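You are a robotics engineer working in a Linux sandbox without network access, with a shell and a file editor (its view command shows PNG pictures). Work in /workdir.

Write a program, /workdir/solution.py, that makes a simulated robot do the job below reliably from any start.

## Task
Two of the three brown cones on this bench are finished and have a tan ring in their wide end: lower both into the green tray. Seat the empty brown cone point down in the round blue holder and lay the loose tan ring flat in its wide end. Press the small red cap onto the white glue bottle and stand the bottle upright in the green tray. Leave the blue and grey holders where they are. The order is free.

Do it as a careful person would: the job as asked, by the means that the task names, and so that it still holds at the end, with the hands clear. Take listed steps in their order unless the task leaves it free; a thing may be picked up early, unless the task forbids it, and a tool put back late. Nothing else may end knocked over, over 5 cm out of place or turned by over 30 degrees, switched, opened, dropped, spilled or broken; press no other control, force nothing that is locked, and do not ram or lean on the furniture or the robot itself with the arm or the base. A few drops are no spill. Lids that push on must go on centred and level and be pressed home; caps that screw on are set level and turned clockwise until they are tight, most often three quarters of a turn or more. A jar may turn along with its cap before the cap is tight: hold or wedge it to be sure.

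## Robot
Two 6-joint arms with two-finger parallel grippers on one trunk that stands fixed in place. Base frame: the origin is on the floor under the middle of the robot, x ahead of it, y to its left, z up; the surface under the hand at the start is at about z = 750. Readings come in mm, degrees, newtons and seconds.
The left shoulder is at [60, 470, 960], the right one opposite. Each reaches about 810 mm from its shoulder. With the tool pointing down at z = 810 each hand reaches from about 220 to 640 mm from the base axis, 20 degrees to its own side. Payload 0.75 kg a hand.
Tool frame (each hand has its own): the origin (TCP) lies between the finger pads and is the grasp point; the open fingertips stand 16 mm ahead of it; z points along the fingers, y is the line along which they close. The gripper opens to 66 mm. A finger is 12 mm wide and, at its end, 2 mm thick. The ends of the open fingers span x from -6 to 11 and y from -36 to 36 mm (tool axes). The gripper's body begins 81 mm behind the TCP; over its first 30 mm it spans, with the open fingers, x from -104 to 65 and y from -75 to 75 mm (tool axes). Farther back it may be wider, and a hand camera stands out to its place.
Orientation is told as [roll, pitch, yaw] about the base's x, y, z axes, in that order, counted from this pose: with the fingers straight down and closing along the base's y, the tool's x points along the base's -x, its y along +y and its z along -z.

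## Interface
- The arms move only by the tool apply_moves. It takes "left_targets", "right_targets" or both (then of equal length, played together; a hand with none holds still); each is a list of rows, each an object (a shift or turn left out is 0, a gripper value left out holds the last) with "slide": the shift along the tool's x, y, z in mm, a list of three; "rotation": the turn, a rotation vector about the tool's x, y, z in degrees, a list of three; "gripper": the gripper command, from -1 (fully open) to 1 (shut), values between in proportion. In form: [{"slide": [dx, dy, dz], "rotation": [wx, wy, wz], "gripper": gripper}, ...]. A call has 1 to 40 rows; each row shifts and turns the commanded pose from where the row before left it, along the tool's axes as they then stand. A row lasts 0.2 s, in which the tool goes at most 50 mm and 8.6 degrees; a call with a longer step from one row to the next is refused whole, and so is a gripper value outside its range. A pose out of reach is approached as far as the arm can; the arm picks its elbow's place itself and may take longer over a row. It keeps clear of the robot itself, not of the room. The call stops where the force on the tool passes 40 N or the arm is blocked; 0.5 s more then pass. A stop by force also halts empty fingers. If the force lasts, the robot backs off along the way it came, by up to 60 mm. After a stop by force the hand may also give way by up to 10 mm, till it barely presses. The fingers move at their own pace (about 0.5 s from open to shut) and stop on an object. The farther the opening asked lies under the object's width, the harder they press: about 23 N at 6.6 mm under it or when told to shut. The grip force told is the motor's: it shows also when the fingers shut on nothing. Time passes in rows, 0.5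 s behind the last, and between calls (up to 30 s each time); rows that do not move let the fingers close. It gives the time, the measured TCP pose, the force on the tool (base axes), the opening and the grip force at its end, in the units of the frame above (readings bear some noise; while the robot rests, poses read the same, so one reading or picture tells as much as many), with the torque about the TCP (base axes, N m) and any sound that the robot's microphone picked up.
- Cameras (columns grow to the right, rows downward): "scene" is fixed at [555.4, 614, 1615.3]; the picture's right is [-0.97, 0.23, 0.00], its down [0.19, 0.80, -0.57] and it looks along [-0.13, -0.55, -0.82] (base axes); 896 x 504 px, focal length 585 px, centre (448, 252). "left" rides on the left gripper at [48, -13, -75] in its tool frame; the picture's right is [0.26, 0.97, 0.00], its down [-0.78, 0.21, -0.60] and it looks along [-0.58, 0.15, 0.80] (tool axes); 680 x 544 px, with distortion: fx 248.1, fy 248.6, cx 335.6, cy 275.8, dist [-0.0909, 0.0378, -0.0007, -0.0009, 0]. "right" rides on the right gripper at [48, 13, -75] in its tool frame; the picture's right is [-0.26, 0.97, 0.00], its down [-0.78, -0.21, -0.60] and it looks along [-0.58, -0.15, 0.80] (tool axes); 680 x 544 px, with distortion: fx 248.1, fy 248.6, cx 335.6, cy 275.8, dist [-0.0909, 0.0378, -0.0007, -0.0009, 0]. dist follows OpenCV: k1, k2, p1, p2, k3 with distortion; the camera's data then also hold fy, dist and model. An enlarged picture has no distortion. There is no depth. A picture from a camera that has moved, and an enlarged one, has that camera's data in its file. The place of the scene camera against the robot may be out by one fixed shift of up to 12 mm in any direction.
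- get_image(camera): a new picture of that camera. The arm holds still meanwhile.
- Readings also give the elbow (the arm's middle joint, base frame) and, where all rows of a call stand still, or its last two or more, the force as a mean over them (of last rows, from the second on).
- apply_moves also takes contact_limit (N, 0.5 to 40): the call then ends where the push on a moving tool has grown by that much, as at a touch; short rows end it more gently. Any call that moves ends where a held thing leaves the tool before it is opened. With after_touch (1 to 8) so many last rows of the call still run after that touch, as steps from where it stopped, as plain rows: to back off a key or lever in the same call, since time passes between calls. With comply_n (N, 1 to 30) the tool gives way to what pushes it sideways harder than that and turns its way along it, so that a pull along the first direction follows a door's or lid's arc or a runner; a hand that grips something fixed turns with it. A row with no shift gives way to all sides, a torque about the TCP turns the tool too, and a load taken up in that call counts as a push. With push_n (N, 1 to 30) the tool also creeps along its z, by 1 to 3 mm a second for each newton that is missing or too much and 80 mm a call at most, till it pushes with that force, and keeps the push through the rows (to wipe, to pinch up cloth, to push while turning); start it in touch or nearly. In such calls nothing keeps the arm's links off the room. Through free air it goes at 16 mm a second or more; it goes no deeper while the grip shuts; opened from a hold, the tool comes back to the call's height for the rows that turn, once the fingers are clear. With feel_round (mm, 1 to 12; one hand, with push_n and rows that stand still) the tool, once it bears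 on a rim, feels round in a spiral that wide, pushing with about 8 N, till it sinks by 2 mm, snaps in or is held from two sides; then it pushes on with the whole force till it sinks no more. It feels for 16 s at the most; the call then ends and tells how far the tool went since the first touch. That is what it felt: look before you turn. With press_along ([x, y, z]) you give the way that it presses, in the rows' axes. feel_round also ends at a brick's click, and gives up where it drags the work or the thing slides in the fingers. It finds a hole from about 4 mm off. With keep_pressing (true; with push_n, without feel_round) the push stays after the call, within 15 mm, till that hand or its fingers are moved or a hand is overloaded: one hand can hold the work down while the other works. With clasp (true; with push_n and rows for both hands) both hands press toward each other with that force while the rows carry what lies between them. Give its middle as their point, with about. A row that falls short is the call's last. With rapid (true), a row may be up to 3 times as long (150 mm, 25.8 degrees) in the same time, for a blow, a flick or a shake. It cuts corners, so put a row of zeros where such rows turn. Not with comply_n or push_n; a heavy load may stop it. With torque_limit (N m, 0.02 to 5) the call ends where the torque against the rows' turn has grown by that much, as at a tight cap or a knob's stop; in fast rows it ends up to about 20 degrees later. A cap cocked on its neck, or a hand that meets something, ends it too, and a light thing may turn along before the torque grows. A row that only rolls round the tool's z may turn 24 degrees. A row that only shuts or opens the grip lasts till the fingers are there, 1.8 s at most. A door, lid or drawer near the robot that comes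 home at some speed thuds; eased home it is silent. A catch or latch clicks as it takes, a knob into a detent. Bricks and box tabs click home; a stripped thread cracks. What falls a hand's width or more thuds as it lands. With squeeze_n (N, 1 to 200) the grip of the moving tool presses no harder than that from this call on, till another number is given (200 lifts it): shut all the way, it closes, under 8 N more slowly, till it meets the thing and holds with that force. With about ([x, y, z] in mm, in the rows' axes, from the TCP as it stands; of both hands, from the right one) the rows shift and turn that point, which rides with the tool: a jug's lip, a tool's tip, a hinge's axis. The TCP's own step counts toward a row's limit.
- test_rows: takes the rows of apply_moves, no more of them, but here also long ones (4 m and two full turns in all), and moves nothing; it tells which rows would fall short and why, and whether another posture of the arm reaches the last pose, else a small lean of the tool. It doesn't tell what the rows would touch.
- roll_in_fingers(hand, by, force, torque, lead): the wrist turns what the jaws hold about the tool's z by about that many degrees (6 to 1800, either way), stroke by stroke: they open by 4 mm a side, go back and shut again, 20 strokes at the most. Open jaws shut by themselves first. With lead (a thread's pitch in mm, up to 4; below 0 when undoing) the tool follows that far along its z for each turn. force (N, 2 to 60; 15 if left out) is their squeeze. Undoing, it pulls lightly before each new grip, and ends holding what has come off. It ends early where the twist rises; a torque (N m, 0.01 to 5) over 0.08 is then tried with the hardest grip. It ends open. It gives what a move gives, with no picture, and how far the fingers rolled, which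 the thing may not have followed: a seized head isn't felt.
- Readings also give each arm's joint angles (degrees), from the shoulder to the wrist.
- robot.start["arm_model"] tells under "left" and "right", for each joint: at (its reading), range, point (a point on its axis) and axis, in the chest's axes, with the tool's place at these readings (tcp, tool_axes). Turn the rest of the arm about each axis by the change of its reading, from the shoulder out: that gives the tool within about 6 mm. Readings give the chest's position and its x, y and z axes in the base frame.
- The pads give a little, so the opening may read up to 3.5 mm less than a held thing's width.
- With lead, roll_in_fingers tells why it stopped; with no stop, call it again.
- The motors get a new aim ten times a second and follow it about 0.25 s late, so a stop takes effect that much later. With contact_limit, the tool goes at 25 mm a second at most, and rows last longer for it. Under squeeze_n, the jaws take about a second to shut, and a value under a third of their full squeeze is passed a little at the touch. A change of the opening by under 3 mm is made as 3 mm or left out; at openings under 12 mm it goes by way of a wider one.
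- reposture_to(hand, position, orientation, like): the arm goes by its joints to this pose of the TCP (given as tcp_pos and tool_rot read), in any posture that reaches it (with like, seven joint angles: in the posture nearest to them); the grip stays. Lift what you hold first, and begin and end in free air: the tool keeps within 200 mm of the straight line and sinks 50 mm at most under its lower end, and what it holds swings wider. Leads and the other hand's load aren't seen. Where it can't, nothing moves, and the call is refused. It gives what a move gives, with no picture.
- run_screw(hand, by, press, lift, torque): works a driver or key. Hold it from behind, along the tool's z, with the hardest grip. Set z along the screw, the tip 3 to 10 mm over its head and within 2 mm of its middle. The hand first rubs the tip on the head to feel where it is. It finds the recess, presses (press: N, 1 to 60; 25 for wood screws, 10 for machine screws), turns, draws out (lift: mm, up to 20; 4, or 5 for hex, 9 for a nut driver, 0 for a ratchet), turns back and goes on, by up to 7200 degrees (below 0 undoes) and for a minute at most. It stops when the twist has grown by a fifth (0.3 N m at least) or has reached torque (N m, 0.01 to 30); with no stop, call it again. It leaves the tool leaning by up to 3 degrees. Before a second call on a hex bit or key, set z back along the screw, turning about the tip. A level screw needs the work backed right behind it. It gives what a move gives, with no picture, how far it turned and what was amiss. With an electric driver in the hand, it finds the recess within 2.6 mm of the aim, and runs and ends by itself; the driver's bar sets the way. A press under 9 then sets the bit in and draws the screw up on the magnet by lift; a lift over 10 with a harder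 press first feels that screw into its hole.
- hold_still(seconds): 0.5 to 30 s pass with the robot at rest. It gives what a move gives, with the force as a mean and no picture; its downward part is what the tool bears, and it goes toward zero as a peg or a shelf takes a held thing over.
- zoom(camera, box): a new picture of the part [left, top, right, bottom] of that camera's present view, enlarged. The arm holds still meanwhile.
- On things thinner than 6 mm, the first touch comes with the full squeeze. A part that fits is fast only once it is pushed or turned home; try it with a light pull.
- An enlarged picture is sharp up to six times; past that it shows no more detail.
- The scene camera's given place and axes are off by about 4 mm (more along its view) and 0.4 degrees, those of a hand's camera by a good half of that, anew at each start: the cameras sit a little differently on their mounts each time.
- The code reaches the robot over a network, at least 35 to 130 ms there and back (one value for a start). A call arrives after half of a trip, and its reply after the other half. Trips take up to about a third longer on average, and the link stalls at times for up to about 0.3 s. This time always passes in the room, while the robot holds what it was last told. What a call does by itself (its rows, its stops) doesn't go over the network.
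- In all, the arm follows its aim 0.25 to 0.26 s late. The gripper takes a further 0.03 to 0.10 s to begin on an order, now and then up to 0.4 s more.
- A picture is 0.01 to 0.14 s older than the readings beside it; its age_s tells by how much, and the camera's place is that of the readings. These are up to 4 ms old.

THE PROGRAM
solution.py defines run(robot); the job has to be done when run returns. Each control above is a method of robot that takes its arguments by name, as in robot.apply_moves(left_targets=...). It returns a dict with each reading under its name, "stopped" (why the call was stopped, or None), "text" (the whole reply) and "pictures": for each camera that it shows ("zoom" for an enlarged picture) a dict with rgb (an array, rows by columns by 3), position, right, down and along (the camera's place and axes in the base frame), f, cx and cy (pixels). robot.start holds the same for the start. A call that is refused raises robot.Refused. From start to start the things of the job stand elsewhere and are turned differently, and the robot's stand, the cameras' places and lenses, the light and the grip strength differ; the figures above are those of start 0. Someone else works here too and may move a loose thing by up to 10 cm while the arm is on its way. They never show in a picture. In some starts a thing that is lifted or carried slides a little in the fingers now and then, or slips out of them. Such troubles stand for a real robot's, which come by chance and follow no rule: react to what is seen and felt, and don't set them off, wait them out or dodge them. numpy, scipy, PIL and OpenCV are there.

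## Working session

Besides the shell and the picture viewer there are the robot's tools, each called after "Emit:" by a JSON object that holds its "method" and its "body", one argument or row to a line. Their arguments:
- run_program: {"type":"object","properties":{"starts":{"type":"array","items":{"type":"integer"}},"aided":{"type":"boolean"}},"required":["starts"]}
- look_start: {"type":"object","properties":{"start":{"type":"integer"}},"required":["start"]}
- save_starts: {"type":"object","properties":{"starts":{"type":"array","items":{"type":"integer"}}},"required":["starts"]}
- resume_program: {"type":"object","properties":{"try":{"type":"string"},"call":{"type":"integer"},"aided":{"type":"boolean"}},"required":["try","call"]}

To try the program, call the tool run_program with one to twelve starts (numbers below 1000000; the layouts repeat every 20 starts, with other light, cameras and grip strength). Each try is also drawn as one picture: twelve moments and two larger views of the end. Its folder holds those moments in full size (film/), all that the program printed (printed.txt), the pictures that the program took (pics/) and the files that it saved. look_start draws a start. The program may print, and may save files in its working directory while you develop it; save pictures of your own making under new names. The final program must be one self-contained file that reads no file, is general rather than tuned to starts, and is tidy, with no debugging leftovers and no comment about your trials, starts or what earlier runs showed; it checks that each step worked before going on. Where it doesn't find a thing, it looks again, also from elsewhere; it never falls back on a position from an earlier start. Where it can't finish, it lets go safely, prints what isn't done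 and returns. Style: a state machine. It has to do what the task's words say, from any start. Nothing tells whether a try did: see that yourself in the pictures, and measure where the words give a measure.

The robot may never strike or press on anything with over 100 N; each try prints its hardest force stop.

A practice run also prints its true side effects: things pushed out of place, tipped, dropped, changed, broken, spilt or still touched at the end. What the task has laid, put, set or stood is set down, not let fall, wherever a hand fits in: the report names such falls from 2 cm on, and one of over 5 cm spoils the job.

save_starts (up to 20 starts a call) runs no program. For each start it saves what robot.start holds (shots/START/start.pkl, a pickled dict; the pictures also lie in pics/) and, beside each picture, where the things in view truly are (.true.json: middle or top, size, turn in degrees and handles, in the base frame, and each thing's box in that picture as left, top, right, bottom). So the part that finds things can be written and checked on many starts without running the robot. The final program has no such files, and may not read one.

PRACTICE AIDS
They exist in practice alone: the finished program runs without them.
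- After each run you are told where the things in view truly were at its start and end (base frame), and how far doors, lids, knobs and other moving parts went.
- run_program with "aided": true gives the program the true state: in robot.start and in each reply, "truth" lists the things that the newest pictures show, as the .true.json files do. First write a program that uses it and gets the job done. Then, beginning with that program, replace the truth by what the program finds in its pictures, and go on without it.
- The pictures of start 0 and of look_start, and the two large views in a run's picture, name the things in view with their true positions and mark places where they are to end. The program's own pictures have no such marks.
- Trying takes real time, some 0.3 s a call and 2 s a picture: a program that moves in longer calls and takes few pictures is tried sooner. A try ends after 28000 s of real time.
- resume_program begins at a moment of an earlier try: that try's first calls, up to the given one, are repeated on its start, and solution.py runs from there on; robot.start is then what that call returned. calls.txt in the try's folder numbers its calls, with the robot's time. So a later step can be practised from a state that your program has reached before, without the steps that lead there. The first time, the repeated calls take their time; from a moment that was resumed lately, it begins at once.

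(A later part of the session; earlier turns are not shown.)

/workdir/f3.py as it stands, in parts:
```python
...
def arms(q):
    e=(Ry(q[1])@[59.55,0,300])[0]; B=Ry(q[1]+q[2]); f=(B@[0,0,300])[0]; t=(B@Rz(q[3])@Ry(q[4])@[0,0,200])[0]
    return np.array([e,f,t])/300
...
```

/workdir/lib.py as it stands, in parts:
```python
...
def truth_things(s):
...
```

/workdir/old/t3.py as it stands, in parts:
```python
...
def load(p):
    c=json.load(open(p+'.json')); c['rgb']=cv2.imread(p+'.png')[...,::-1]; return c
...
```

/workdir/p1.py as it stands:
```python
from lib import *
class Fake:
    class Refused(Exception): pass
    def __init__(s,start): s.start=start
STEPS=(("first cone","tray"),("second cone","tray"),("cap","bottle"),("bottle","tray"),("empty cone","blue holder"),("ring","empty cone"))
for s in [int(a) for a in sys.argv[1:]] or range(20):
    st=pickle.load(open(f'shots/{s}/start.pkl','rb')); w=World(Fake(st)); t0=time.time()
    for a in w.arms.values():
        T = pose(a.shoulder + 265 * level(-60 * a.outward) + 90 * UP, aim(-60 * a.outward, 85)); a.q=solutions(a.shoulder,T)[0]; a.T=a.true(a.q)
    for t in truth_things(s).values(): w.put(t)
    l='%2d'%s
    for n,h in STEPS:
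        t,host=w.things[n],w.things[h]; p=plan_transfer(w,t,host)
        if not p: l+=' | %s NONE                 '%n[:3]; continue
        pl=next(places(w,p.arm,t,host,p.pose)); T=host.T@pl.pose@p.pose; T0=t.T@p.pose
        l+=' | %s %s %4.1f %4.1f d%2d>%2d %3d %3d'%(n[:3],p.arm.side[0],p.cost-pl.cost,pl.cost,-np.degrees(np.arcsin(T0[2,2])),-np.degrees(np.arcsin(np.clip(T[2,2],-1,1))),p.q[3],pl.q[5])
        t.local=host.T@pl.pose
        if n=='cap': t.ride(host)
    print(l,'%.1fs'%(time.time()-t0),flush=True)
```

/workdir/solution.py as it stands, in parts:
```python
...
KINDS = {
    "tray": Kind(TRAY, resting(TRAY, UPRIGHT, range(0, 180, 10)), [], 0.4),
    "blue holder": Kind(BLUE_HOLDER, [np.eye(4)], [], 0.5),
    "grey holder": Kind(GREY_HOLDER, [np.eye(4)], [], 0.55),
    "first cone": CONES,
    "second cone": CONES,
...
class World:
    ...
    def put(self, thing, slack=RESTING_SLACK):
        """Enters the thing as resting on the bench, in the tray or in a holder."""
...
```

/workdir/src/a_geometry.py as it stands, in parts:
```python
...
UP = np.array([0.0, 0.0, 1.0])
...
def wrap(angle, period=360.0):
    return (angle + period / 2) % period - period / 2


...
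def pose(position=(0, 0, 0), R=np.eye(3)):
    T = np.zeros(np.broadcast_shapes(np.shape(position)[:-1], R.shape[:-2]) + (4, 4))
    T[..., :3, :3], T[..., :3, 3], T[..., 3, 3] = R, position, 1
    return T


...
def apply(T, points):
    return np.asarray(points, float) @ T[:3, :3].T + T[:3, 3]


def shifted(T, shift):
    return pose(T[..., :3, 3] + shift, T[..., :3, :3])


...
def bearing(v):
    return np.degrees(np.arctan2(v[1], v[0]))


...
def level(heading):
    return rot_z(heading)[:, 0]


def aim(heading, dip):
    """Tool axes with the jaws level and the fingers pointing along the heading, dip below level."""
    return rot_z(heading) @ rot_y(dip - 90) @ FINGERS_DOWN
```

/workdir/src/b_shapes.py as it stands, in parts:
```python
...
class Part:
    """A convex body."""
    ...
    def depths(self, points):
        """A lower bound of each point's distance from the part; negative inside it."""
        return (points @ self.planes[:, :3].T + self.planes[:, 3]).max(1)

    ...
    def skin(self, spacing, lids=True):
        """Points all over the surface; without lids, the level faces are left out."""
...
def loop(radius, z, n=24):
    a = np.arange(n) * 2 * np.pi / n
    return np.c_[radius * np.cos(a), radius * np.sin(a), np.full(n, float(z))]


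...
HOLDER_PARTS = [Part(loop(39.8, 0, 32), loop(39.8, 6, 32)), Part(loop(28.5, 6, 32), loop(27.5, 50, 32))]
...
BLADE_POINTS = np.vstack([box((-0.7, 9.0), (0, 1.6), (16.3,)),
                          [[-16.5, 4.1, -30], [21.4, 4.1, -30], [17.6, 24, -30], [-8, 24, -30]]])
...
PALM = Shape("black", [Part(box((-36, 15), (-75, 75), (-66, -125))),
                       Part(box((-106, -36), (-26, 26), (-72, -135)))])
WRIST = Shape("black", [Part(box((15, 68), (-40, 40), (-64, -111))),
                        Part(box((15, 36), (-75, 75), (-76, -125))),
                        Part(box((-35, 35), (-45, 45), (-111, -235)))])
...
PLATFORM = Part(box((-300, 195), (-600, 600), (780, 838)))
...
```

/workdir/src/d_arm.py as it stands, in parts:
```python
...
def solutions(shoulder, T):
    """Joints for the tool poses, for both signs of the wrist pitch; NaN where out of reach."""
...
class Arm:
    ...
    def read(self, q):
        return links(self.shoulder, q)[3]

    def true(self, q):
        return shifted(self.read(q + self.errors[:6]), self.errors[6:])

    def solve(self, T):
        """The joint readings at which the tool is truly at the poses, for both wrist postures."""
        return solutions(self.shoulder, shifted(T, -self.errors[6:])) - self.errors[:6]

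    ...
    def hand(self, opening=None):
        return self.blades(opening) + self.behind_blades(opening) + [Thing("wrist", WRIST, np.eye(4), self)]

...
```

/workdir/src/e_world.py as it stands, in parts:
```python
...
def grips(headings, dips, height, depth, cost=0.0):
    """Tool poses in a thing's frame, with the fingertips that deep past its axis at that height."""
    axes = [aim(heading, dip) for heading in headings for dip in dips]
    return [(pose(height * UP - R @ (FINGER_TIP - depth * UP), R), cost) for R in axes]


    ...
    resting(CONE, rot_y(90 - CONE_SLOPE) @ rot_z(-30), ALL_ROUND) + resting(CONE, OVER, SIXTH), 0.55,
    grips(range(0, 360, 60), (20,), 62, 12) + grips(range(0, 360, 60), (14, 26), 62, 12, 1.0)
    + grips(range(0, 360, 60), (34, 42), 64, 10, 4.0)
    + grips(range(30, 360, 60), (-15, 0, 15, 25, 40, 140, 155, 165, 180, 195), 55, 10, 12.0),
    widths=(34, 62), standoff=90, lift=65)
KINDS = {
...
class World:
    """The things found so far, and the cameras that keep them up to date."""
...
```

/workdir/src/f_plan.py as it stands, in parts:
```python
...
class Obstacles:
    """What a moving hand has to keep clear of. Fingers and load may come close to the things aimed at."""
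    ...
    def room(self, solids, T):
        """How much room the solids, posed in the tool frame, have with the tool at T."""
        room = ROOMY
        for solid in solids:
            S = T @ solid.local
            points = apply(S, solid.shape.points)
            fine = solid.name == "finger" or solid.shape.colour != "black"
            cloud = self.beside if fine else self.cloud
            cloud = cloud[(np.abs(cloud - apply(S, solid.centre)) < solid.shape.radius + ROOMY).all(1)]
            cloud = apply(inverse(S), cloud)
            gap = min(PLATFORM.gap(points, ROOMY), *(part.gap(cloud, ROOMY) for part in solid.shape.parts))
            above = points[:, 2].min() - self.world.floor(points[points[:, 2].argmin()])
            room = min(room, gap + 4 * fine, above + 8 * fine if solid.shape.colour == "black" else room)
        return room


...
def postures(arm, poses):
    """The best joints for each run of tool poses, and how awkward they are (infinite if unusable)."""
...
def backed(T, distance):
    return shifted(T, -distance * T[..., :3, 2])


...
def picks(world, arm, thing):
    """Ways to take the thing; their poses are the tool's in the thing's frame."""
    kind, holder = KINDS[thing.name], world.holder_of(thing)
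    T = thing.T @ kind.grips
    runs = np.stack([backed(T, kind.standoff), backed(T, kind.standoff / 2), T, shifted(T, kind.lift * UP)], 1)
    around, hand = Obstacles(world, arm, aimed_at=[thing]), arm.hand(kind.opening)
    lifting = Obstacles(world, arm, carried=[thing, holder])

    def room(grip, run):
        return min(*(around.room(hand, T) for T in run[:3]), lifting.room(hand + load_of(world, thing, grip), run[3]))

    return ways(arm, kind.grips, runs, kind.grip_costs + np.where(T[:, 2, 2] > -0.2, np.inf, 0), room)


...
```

```bash
cd /workdir; cat > p2.py <<'E'
from lib import *
class Fake:
    class Refused(Exception): pass
    def __init__(s,start): s.start=start
s=int(sys.argv[1]); name=sys.argv[2]
st=pickle.load(open(f'shots/{s}/start.pkl','rb')); w=World(Fake(st))
for a in w.arms.values():
    T = pose(a.shoulder + 265 * level(-60 * a.outward) + 90 * UP, aim(-60 * a.outward, 85)); a.q=solutions(a.shoulder,T)[0]; a.T=a.true(a.q)
for t in truth_things(s).values(): w.put(t)
thing=w.things[name]; kind=KINDS[name]
for arm in w.arms.values():
    T = thing.T @ kind.grips
    runs = np.stack([backed(T, kind.standoff), backed(T, kind.standoff / 2), T, shifted(T, kind.lift * UP)], 1)
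    q,c=postures(arm,runs); O=Obstacles(w,arm,aimed_at=[thing]); qq=arm.solve(runs)
    for k in range(30):
        h=wrap(bearing(T[k,:3,2])-bearing(thing.middle-arm.shoulder))
        if abs(h)<75:
            print(arm.side,'h%4d dip %3d cost %4.1f'%(h,-np.degrees(np.arcsin(T[k,2,2])),c[k]),qq[0,k,0].round(),qq[0,k,2].round(),[ [int(O.room([x],R)) for x in arm.hand(66)] for R in runs[k,[0,2]]])
E
timeout 550 python p2.py 3 "first cone"; timeout 550 python p2.py 0 "second cone"
```

```text
left h -37 dip  20 cost  1.0 [ -27.   35.  111. -102.   58.  145.] [ -37.   45.   98. -109.   52.  143.] [[3, 35, -10, 35, 10, 9], [11, 11, 5, 5, -7, -9]]
left h  22 dip  20 cost  0.7 [ -71.   30.  124.  128.   52. -158.] [ -63.   42.  107.  133.   45. -156.] [[35, 35, 35, 20, 35, 3], [11, 11, 3, 4, 20, 26]]
left h -37 dip  13 cost  0.9 [ -26.   40.  111. -106.   65.  151.] [ -37.   48.   98. -114.   58.  148.] [[3, 35, -12, 35, 2, 7], [11, 11, 5, 5, -14, -8]]
left h -37 dip  26 cost  1.1 [-29.  32. 110. -95.  52. 137.] [ -38.   43.   97. -102.   46.  136.] [[13, 35, 4, 35, 21, 12], [10, 10, 2, 2, 0, -10]]
left h  22 dip  13 cost  0.6 [ -72.   35.  124.  132.   61. -164.] [ -64.   44.  107.  138.   53. -161.] [[35, 35, 35, 18, 20, 0], [12, 11, 6, 7, 23, 5]]
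left h  22 dip  26 cost  0.9 [ -70.   26.  122.  122.   43. -150.] [ -63.   39.  106.  127.   37. -149.] [[35, 35, 35, 26, 35, 10], [10, 10, 2, 2, 18, 22]]
left h -37 dip  34 cost  1.4 [-31.  28. 107. -83.  46. 122.] [-40.  40.  96. -89.  40. 123.] [[28, 35, 25, 35, 35, 24], [11, 11, 1, 1, 14, -5]]
left h -37 dip  42 cost  1.3 [-34.  26. 103. -67.  42. 104.] [-41.  39.  93. -72.  36. 106.] [[35, 35, 35, 35, 35, 35], [10, 10, 1, 1, 20, 6]]
left h  22 dip  34 cost  1.7 [ -68.   22.  118.  106.   32. -132.] [ -62.   37.  103.  112.   28. -134.] [[35, 35, 35, 35, 35, 35], [11, 11, 1, 1, 20, 18]]
left h  22 dip  42 cost  2.9 [ -66.   20.  113.   79.   26. -103.] [ -60.   35.   99.   86.   22. -108.] [[35, 35, 35, 35, 35, 35], [11, 10, 1, 1, 20, 18]]
right h -24 dip  20 cost  0.8 [  73.   33.  117. -123.   50.  153.] [  65.   45.   99. -128.   43.  150.] [[35, 35, 20, 35, 35, 3], [11, 11, 4, 3, 20, 26]]
right h  35 dip  20 cost  1.0 [  31.   37.  107.  104.   56. -143.] [  41.   47.   92.  109.   49. -140.] [[35, 35, 35, 35, 29, 9], [11, 11, 5, 5, 20, 1]]
right h -24 dip  13 cost  0.7 [  74.   37.  117. -128.   59.  160.] [  66.   47.  100. -133.   51.  156.] [[35, 35, 18, 35, 20, 0], [11, 12, 7, 6, 23, 5]]
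right h -24 dip  26 cost  1.0 [  72.   29.  115. -116.   42.  144.] [  65.   43.   98. -120.   36.  142.] [[35, 35, 26, 35, 35, 10], [10, 10, 2, 2, 18, 22]]
right h  35 dip  13 cost  0.9 [  30.   41.  107.  109.   62. -149.] [  40.   50.   93.  115.   55. -145.] [[35, 35, 35, 26, 14, -15], [11, 11, 5, 4, 22, -7]]
right h  35 dip  26 cost  1.2 [  33.   34.  106.   97.   49. -134.] [  41.   45.   92.  101.   43. -132.] [[35, 35, 35, 35, 35, 17], [10, 10, 2, 2, 18, 8]]
right h -24 dip  34 cost  1.5 [ 70.  25. 111. -99.  32. 125.] [  64.   40.   96. -103.   28.  125.] [[35, 35, 35, 35, 35, 35], [11, 11, 1, 1, 20, 18]]
right h -24 dip  42 cost  2.2 [ 67.  24. 105. -73.  28.  97.] [ 62.  39.  91. -76.  24.  98.] [[35, 35, 35, 35, 35, 35], [10, 11, 1, 1, 20, 18]]
right h  35 dip  34 cost  1.5 [  35.   30.  103.   83.   43. -118.] [  43.   43.   90.   87.   38. -117.] [[35, 35, 35, 35, 35, 33], [11, 11, 1, 1, 20, 18]]
right h  35 dip  42 cost  1.2 [ 38.  28.  98.  65.  40. -99.] [ 44.  42.  86.  69.  35. -99.] [[35, 35, 35, 35, 35, 35], [10, 10, 1, 1, 20, 18]]
left h -34 dip  20 cost  2.3 [-37.  48.  84. -99.  50. 128.] [-44.  61.  62. -96.  43. 118.] [[35, 10, 35, 20, 35, 12], [11, 11, 5, -3, -18, -11]]
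left h  25 dip  20 cost  1.1 [ -71.   43.   93.  115.   42. -138.] [ -64.   57.   70.  111.   35. -128.] [[10, 35, 20, 35, 35, 29], [11, 11, -2, 4, -18, -10]]
left h -34 dip  13 cost  2.1 [ -36.   51.   84. -106.   55.  136.] [ -43.   63.   63. -105.   47.  126.] [[34, 11, 26, 21, 35, -1], [11, 11, 3, -3, -21, -20]]
left h -34 dip  26 cost  2.8 [-38.  45.  82. -89.  45. 117.] [-45.  60.  61. -85.  40. 107.] [[35, 10, 35, 18, 35, 24], [10, 10, 2, 0, -7, -10]]
left h  25 dip  13 cost  0.9 [ -71.   46.   94.  123.   50. -147.] [ -65.   59.   71.  121.   40. -137.] [[10, 35, 20, 35, 30, 26], [12, 11, -2, 7, -21, -10]]
left h  25 dip  26 cost  1.5 [ -70.   41.   91.  103.   36. -126.] [ -64.   56.   68.   97.   30. -114.] [[10, 35, 18, 35, 35, 35], [10, 10, 0, 2, -7, -10]]
left h -34 dip  34 cost  3.0 [-40.  43.  77. -71.  42. 100.] [-46.  58.  57. -67.  39.  90.] [[35, 15, 35, 22, 35, 35], [11, 11, 1, 1, 7, -8]]
left h -34 dip  42 cost  4.0 [-42.  43.  70. -53.  44.  81.] [-47.  59.  51. -49.  42.  72.] [[35, 29, 35, 28, 35, 35], [10, 10, 1, 1, 20, 0]]
left h  25 dip  34 cost  2.0 [ -68.   39.   86.   80.   31. -102.] [-63.  55.  65.  72.  28. -90.] [[15, 35, 22, 35, 35, 35], [11, 11, 1, 1, 7, -8]]
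left h  25 dip  42 cost  2.7 [-66.  39.  79.  54.  33. -75.] [-62.  56.  58.  48.  32. -66.] [[29, 35, 28, 35, 35, 35], [11, 10, 1, 1, 20, 0]]
right h -73 dip  20 cost  1.7 [ 73.  55.  67. -66.  90. 125.] [ 64.  57.  71. -72.  81. 127.] [[10, 35, 20, 35, 35, 29], [11, 11, -2, 4, -18, -10]]
right h -13 dip  20 cost  0.4 [  57.   26.  135. -148.   54.  169.] [  51.   38.  117. -153.   47.  168.] [[35, 35, 35, 35, 35, 29], [11, 11, 4, 3, 20, 2]]
right h  46 dip  20 cost  1.1 [  14.   37.  108.   89.   66. -142.] [  25.   45.   99.   98.   59. -141.] [[35, 35, 35, 35, 35, 35], [11, 11, 5, 5, 20, 5]]
right h -73 dip  13 cost  2.0 [ 74.  59.  65. -70.  93. 127.] [ 65.  60.  70. -76.  85. 130.] [[10, 35, 20, 35, 30, 26], [12, 11, -2, 7, -21, -10]]
right h -73 dip  26 cost  1.4 [ 72.  51.  69. -62.  87. 122.] [ 63.  54.  72. -67.  77. 125.] [[10, 35, 18, 35, 35, 35], [10, 10, 0, 2, -7, -10]]
right h -13 dip  13 cost  0.4 [  58.   32.  136. -150.   65.  174.] [  51.   41.  118. -155.   56.  171.] [[35, 35, 35, 35, 30, 26], [11, 12, 7, 6, 23, 1]]
right h -13 dip  26 cost  0.5 [  56.   21.  134. -144.   42.  164.] [  51.   35.  116. -149.   38.  164.] [[35, 35, 35, 35, 35, 35], [10, 10, 2, 2, 18, 6]]
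right h  46 dip  13 cost  1.0 [  13.   41.  107.   93.   71. -147.] [  24.   48.   99.  103.   65. -146.] [[35, 35, 35, 35, 35, 35], [11, 11, 5, 5, 23, 5]]
right h  46 dip  26 cost  1.2 [  16.   33.  107.   84.   60. -135.] [  26.   42.   99.   92.   54. -136.] [[35, 35, 35, 35, 35, 35], [10, 10, 2, 2, 18, 6]]
right h -73 dip  34 cost  1.2 [ 70.  47.  70. -55.  83. 118.] [ 62.  51.  73. -60.  73. 120.] [[15, 35, 22, 35, 35, 35], [11, 11, 1, 1, 7, -8]]
right h -73 dip  42 cost  1.1 [ 67.  43.  71. -49.  79. 112.] [ 60.  48.  74. -53.  69. 115.] [[29, 35, 28, 35, 35, 35], [11, 10, 1, 1, 20, 0]]
right h -13 dip  34 cost  3.1 [  55.   16.  130. -131.   27.  149.] [  50.   32.  114. -139.   26.  154.] [[35, 35, 35, 35, 35, 35], [11, 11, 1, 1, 20, 17]]
right h -13 dip  42 cost  5.1 [ 53.  13. 123. -98.  17. 114.] [  49.   30.  110. -114.   15.  128.] [[35, 35, 35, 35, 35, 35], [10, 11, 1, 1, 20, 18]]
right h  46 dip  34 cost  1.4 [  18.   28.  106.   74.   55. -123.] [  28.   39.   98.   82.   48. -125.] [[35, 35, 35, 35, 35, 35], [11, 11, 1, 1, 20, 18]]
right h  46 dip  42 cost  1.3 [  22.   26.  102.   63.   51. -110.] [  30.   37.   96.   70.   44. -112.] [[35, 35, 35, 35, 35, 35], [10, 10, 1, 1, 20, 18]]
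```

```bash
cd /workdir; cat >> p2.py <<'E'
arm=w.arms['right']; k=[k for k in range(6) if abs(wrap(bearing(T[k,:3,2])-30))<5][0]
for R in runs[k,[0,2]]:
    P=apply(R,WRIST.points); print(P[PLATFORM.depths(P).argmin()],PLATFORM.depths(P).min(),P[P[:,2].argmin()], WRIST.points[PLATFORM.depths(P).argmin()])
E
timeout 550 python p2.py 3 "first cone" | tail -2
```

```text
[198.97 -56.76 826.08] 3.970655524508061 [ 277.22 -103.96  810.  ] [  68.   40. -111.]
[ 223.58 -140.71  868.71] 30.714949053469468 [350.46 -61.68 779.22] [  35.  -45. -235.]
```

View /workdir/shots/10/pics/000_scene.png

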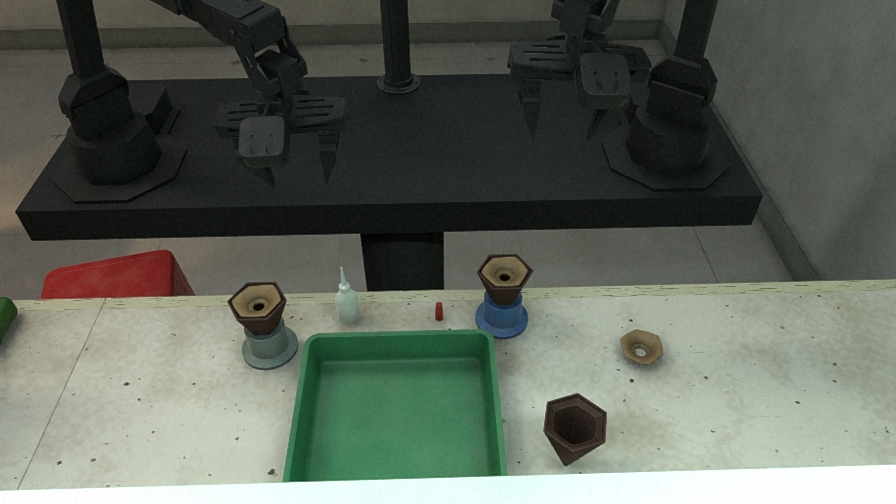

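```bash
cd /workdir; cat > p3.py <<'E'
from lib import *
blade=Part(BLADE_POINTS).skin(1.0); hold=HOLDER_PARTS[1]; cone=Part(loop(2.3,0,6),loop(41,99,6))
def contact(G):
    for half in np.arange(40,5,-0.25):
        P=apply(G,blade+[0,half,0]); d=cone.depths(P)
        if d.min()<0: return 2*half,P[d.argmin()],hold.depths(P+4*UP).min()
    return 0,np.zeros(3),0
for dip in (14,20,28,35,45,135,150):
    for h,dep in ((62,12),(58,12),(56,6),(58,6),(58,0),(62,0),(56,0),(56,-5),(62,-5)):
        G=grips([0],[dip],h,dep)[0][0]; o,p,g=contact(G)
        low=min(apply(G,WRIST.points)[:,2].min(),apply(G,PALM.points)[:,2].min())
        print(dip,h,dep,'open %.1f'%o,'at',p.round(),'holder gap %.1f'%g,'low %.0f'%low)
    print()
E
timeout 550 python p3.py
```

```text
14 62 12 open 53.5 at [-15.  30.  82.] holder gap 7.8 low 16
14 58 12 open 51.0 at [-15.  28.  78.] holder gap 3.8 low 12
14 56 6 open 49.0 at [-15.  27.  73.] holder gap 3.4 low 12
14 58 6 open 50.5 at [-15.  27.  75.] holder gap 5.3 low 14
14 58 0 open 50.0 at [-15.  27.  73.] holder gap 6.8 low 15
14 62 0 open 53.0 at [-16.  28.  78.] holder gap 10.8 low 19
14 56 0 open 48.5 at [-14.  26.  71.] holder gap 4.9 low 13
14 56 -5 open 48.0 at [-14.  25.  69.] holder gap 6.1 low 15
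14 62 -5 open 52.5 at [-15.  27.  75.] holder gap 12.0 low 21

20 62 12 open 56.0 at [-18.  31.  87.] holder gap 7.2 low 25
20 58 12 open 53.0 at [-17.  30.  82.] holder gap 3.2 low 21
20 56 6 open 51.0 at [-16.  28.  77.] holder gap 3.2 low 21
20 58 6 open 52.0 at [-16.  28.  79.] holder gap 5.2 low 23
20 58 0 open 52.0 at [-16.  28.  77.] holder gap 7.3 low 25
20 62 0 open 54.5 at [-17.  29.  81.] holder gap 11.3 low 29
20 56 0 open 50.0 at [-15.  27.  74.] holder gap 5.3 low 23
20 56 -5 open 50.0 at [-15.  26.  72.] holder gap 7.0 low 25
20 62 -5 open 54.0 at [-16.  28.  79.] holder gap 13.0 low 31

28 62 12 open 60.0 at [-19.  34.  95.] holder gap 6.0 low 38
28 58 12 open 57.0 at [-19.  32.  90.] holder gap 2.4 low 34
28 56 6 open 53.5 at [-17.  30.  82.] holder gap 2.8 low 34
28 58 6 open 56.0 at [-18.  31.  86.] holder gap 4.8 low 36
28 58 0 open 55.0 at [-17.  30.  82.] holder gap 7.6 low 39
28 62 0 open 58.0 at [-18.  31.  88.] holder gap 11.6 low 43
28 56 0 open 53.5 at [-17.  29.  80.] holder gap 5.6 low 37
28 56 -5 open 53.0 at [-16.  28.  77.] holder gap 7.9 low 40
28 62 -5 open 57.5 at [-18.  31.  85.] holder gap 13.9 low 46

35 62 12 open 62.0 at [-16.  35.  98.] holder gap 5.0 low 49
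35 58 12 open 59.5 at [-16.  34.  94.] holder gap 3.0 low 45
35 56 6 open 59.0 at [-19.  33.  93.] holder gap 2.7 low 46
35 58 6 open 60.5 at [-20.  34.  96.] holder gap 4.5 low 48
35 58 0 open 59.0 at [-19.  33.  92.] holder gap 7.9 low 52
35 62 0 open 63.0 at [-20.  35.  97.] holder gap 11.9 low 56
35 56 0 open 57.0 at [-18.  31.  87.] holder gap 5.9 low 50
35 56 -5 open 56.5 at [-18.  31.  85.] holder gap 8.8 low 53
35 62 -5 open 61.5 at [-19.  33.  92.] holder gap 14.8 low 59

45 62 12 open 62.5 at [-10.  35.  98.] holder gap 4.7 low 65
45 58 12 open 61.0 at [-10.  35.  97.] holder gap 3.6 low 61
45 56 6 open 62.5 at [-14.  35.  99.] holder gap 4.0 low 63
45 58 6 open 62.5 at [-14.  35.  99.] holder gap 4.4 low 65
45 58 0 open 63.5 at [-16.  35.  99.] holder gap 8.5 low 70
45 62 0 open 64.5 at [-13.  35.  99.] holder gap 12.5 low 74
45 56 0 open 63.0 at [-17.  35.  99.] holder gap 6.5 low 68
45 56 -5 open 64.0 at [-18.  35.  99.] holder gap 10.0 low 71
45 62 -5 open 65.0 at [-15.  35.  99.] holder gap 16.0 low 77

135 62 12 open 62.5 at [12. 35. 99.] holder gap 4.3 low 38
135 58 12 open 59.5 at [12. 34. 95.] holder gap 2.7 low 34
135 56 6 open 61.0 at [16. 35. 97.] holder gap 3.1 low 36
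135 58 6 open 62.5 at [16. 35. 99.] holder gap 4.4 low 38
135 58 0 open 63.0 at [19. 35. 98.] holder gap 8.7 low 43
135 62 0 open 63.5 at [17. 35. 98.] holder gap 12.7 low 47
135 56 0 open 62.5 at [19. 35. 99.] holder gap 6.7 low 41
135 56 -5 open 63.5 at [20. 35. 98.] holder gap 10.2 low 44
135 62 -5 open 64.5 at [19. 35. 99.] holder gap 16.2 low 50

150 62 12 open 58.5 at [19. 33. 92.] holder gap 5.9 low 5
150 58 12 open 55.0 at [18. 31. 87.] holder gap 1.9 low 1
150 56 6 open 52.5 at [17. 29. 81.] holder gap 2.9 low 2
150 58 6 open 54.0 at [17. 30. 84.] holder gap 4.9 low 4
150 58 0 open 54.0 at [17. 29. 82.] holder gap 7.9 low 7
150 62 0 open 57.0 at [18. 31. 86.] holder gap 11.9 low 11
150 56 0 open 52.5 at [17. 29. 80.] holder gap 5.9 low 5
150 56 -5 open 51.5 at [15. 27. 75.] holder gap 8.4 low 7
150 62 -5 open 56.0 at [18. 30. 85.] holder gap 14.4 low 13
```

```bash
cd /workdir; python - <<'E'
p='src/e_world.py'; s=open(p).read()
a=s.index('    grips(range(0, 360, 60), (20,), 62, 12)'); b=s.index('    + grips(range(30, 360, 60)')
s=s[:a]+'''    sum((grips(range(0, 360, 60), (dip,), height, 0, cost)
         for dip, height, cost in ((14, 58, 1.0), (20, 58, 0.0), (28, 57, 0.5), (35, 56, 3.0))), [])
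'''+s[b:]
s=s.replace("widths=(34, 62), standoff=90, lift=65","widths=(34, 63), standoff=75, lift=60")
open(p,'w').write(s)
p='src/f_plan.py'; s=open(p).read()
s=s.replace('''fine = solid.name == "finger" or solid.shape.colour != "black"''','''fine = solid.name not in ("palm", "wrist")''')
s=s.replace("around, hand = Obstacles(world, arm, aimed_at=[thing]), arm.hand(kind.opening)","around, hand = Obstacles(world, arm, aimed_at=[thing, holder or thing]), arm.hand(kind.opening)")
s=s.replace("lifting = Obstacles(world, arm, carried=[thing, holder])","lifting = Obstacles(world, arm, aimed_at=[holder or thing], carried=[thing])")
open(p,'w').write(s)
E
timeout 550 python p1.py
```

```text
 0 | fir l  2.1  4.2 d28>60 -70 -116 | sec NONE                  | cap r  1.9  0.0 d70>70  23  -2 | bot l  0.2  4.2 d60>60 -11   0 | emp l  1.3  0.4 d28>28  53  -9 | rin l  1.6  0.0 d90>90   0   6 11.1s
 1 | fir l  1.4  5.3 d20>61  88  97 | sec r  1.1 15.6 d20>58 -98 104 | cap l  2.4  0.4 d70>70  23   2 | bot r  0.8  3.7 d60>60 -34 -29 | emp l  0.2  1.2 d20>20 -14 -37 | rin l  1.5  0.0 d90>90   0  -7 27.7s
 2 | fir r  6.6  2.9 d35>68  90 111 | sec r  0.8 13.7 d28>60 -10  85 | cap r  0.8  0.0 d79>79  -6  -4 | bot r  2.2  4.1 d60>60  32   1 | emp l  3.2  1.4 d20>20   4  -9 | rin l  2.9  0.1 d79>79  -6   7 49.2s
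 3 | fir r  4.7  3.0 d35>68  81 -122 | sec r  0.3 12.1 d20>61 -25  90 | cap r  0.6  0.0 d79>79   0   0 | bot r  0.9  1.6 d60>60 -19  -5 | emp l  2.2  1.0 d28>28 -71 -52 | rin l  3.8  0.8 d70>70  -3 137 19.4s
 4 | fir r  4.2  3.1 d28>60  46  96 | sec r  0.6  7.9 d20>61 -61 -136 | cap r  0.6  0.0 d79>79   1   0 | bot r  1.1  3.9 d75>75   2  23 | emp l  1.5  0.9 d20>20  89 -47 | rin l  6.9  1.4 d50>50  41  42 15.1s
 5 | fir r  4.7  4.2 d35>58  81 102 | sec r 12.9 26.1 d25>56  50  19 | cap r  2.5  0.1 d70>70  23  -5 | bot r  1.1  3.8 d75>75  -4 -16 | emp l  1.2  0.3 d20>20  37 -12 | rin l  4.6  0.1 d70>70 -22   9 17.7s
 6 | fir r  4.6  5.3 d35>58 -83 105 | sec NONE                  | cap r  8.4  1.0 d50>50  90 113 | bot r  0.8  4.6 d60>60 -35  69 | emp l  0.8  0.4 d20>20  57 -15 | rin l  1.6  1.4 d90>90   0  11 28.6s
 7 | fir r  4.6  3.2 d28>60  67 113 | sec r  0.2 22.2 d20>61 -23  54 | cap r  1.1  0.0 d79>79 -10  -1 | bot r  0.8  2.6 d60>60  34  -4 | emp l  1.3  0.3 d20>20 -29 -12 | rin l  2.8  1.5 d79>79   3   8 30.1s
 8 | fir r  4.6  4.8 d35>58 -82 109 | sec NONE                  | cap r  4.7  0.0 d79>79  -2  -2 | bot r  0.8  4.5 d60>60  32  72 | emp l  0.7  0.4 d20>20  47 -15 | rin l  1.5  1.2 d90>90   0  11 24.1s
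 9 | fir r 17.2  4.5 d40>68 -54 -133 | sec r  0.6 13.3 d28>55 -12 126 | cap r  0.5  0.3 d79>79   0  -5 | bot r  0.6  3.0 d60>60  23   0 | emp l  1.7  0.3 d20>20  80 -14 | rin l  2.6  0.1 d79>79   0  11 40.0s
10 | fir l  1.0  4.6 d20>61  91  99 | sec r  1.1 16.6 d20>58 -95 105 | cap r  2.6  0.0 d70>70   0  -4 | bot r  0.8  3.5 d60>60 -34   0 | emp l  0.4  0.8 d20>20 -25 -26 | rin l  1.6  0.1 d90>90   0 -25 18.4s
11 | fir l  1.0  5.4 d20>61  88  97 | sec r  1.1 15.6 d20>58 -98 104 | cap r  2.7  0.1 d70>70   0   5 | bot r  0.8  3.7 d60>60 -35  25 | emp l  1.2  0.7 d28>28  52 -29 | rin l  1.5  0.1 d90>90   0  22 25.7s
12 | fir l  2.6  4.9 d28>60  95 -129 | sec r  1.7 18.5 d28>43 -100 127 | cap l  1.3  0.7 d79>79  -1   3 | bot r  0.5  2.5 d60>60  26   0 | emp l  0.2  3.4 d20>20   9 -19 | rin l  4.9  0.1 d79>79 -12  21 15.5s
13 | fir r  1.9  4.9 d28>60 -86  99 | sec NONE                  | cap r  0.6  0.0 d79>79   2   5 | bot r  0.9  3.6 d60>60 -29   6 | emp l  0.2  0.2 d20>20   9 -10 | rin l  4.5  0.8 d70>70  27   7 11.6s
14 | fir l  2.6  5.0 d28>60  95 -129 | sec r  1.7 18.5 d28>43 -100 127 | cap l  3.0  0.0 d70>70 -14   4 | bot r  0.6  2.4 d60>60 -27   0 | emp l  1.5  1.3 d28>28  77 -19 | rin l  3.1  0.1 d90>90   0  14 12.9s
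15 | fir r  4.6  3.9 d28>60  72 116 | sec NONE                  | cap r  2.2  0.0 d70>70  19  -2 | bot r  0.7  3.7 d60>60 -32  -1 | emp l  2.5  0.8 d28>28 -77 -39 | rin l  2.8  0.5 d79>79  -4  21 24.9s
16 | fir r  2.5  3.8 d28>60 -85 116 | sec NONE                  | cap r  1.9  0.0 d79>79 -11   1 | bot r  0.9  3.6 d60>60 -27  -1 | emp l  0.8  0.3 d20>20  52 -13 | rin l  2.9  0.4 d79>79   7  10 21.1s
17 | fir l  1.0  4.5 d20>61  91  99 | sec r  1.7 19.4 d28>55 -100 119 | cap r  2.6  0.0 d70>70   0   0 | bot r  0.9  3.5 d60>60  30   0 | emp l  3.1  0.8 d28>28  61 -30 | rin l  1.5  0.1 d90>90   0  23 18.4s
18 | fir r  6.6  2.9 d35>68  90 111 | sec r  1.0 13.7 d28>60 -10  85 | cap r  6.4  0.0 d70>70   4   2 | bot r  0.9  3.9 d60>60  32   1 | emp l  0.8  0.5 d20>20 -57 -21 | rin l  2.7  0.1 d79>79   2  19 45.0s
19 | fir r  4.7  4.5 d28>60  75 117 | sec NONE                  | cap r  1.2  0.0 d79>79  10  -2 | bot r  1.1  3.9 d75>75   2 -31 | emp l  3.9  0.8 d28>28 -84 -38 | rin l  2.8  0.2 d79>79  -5  23 21.8s
```

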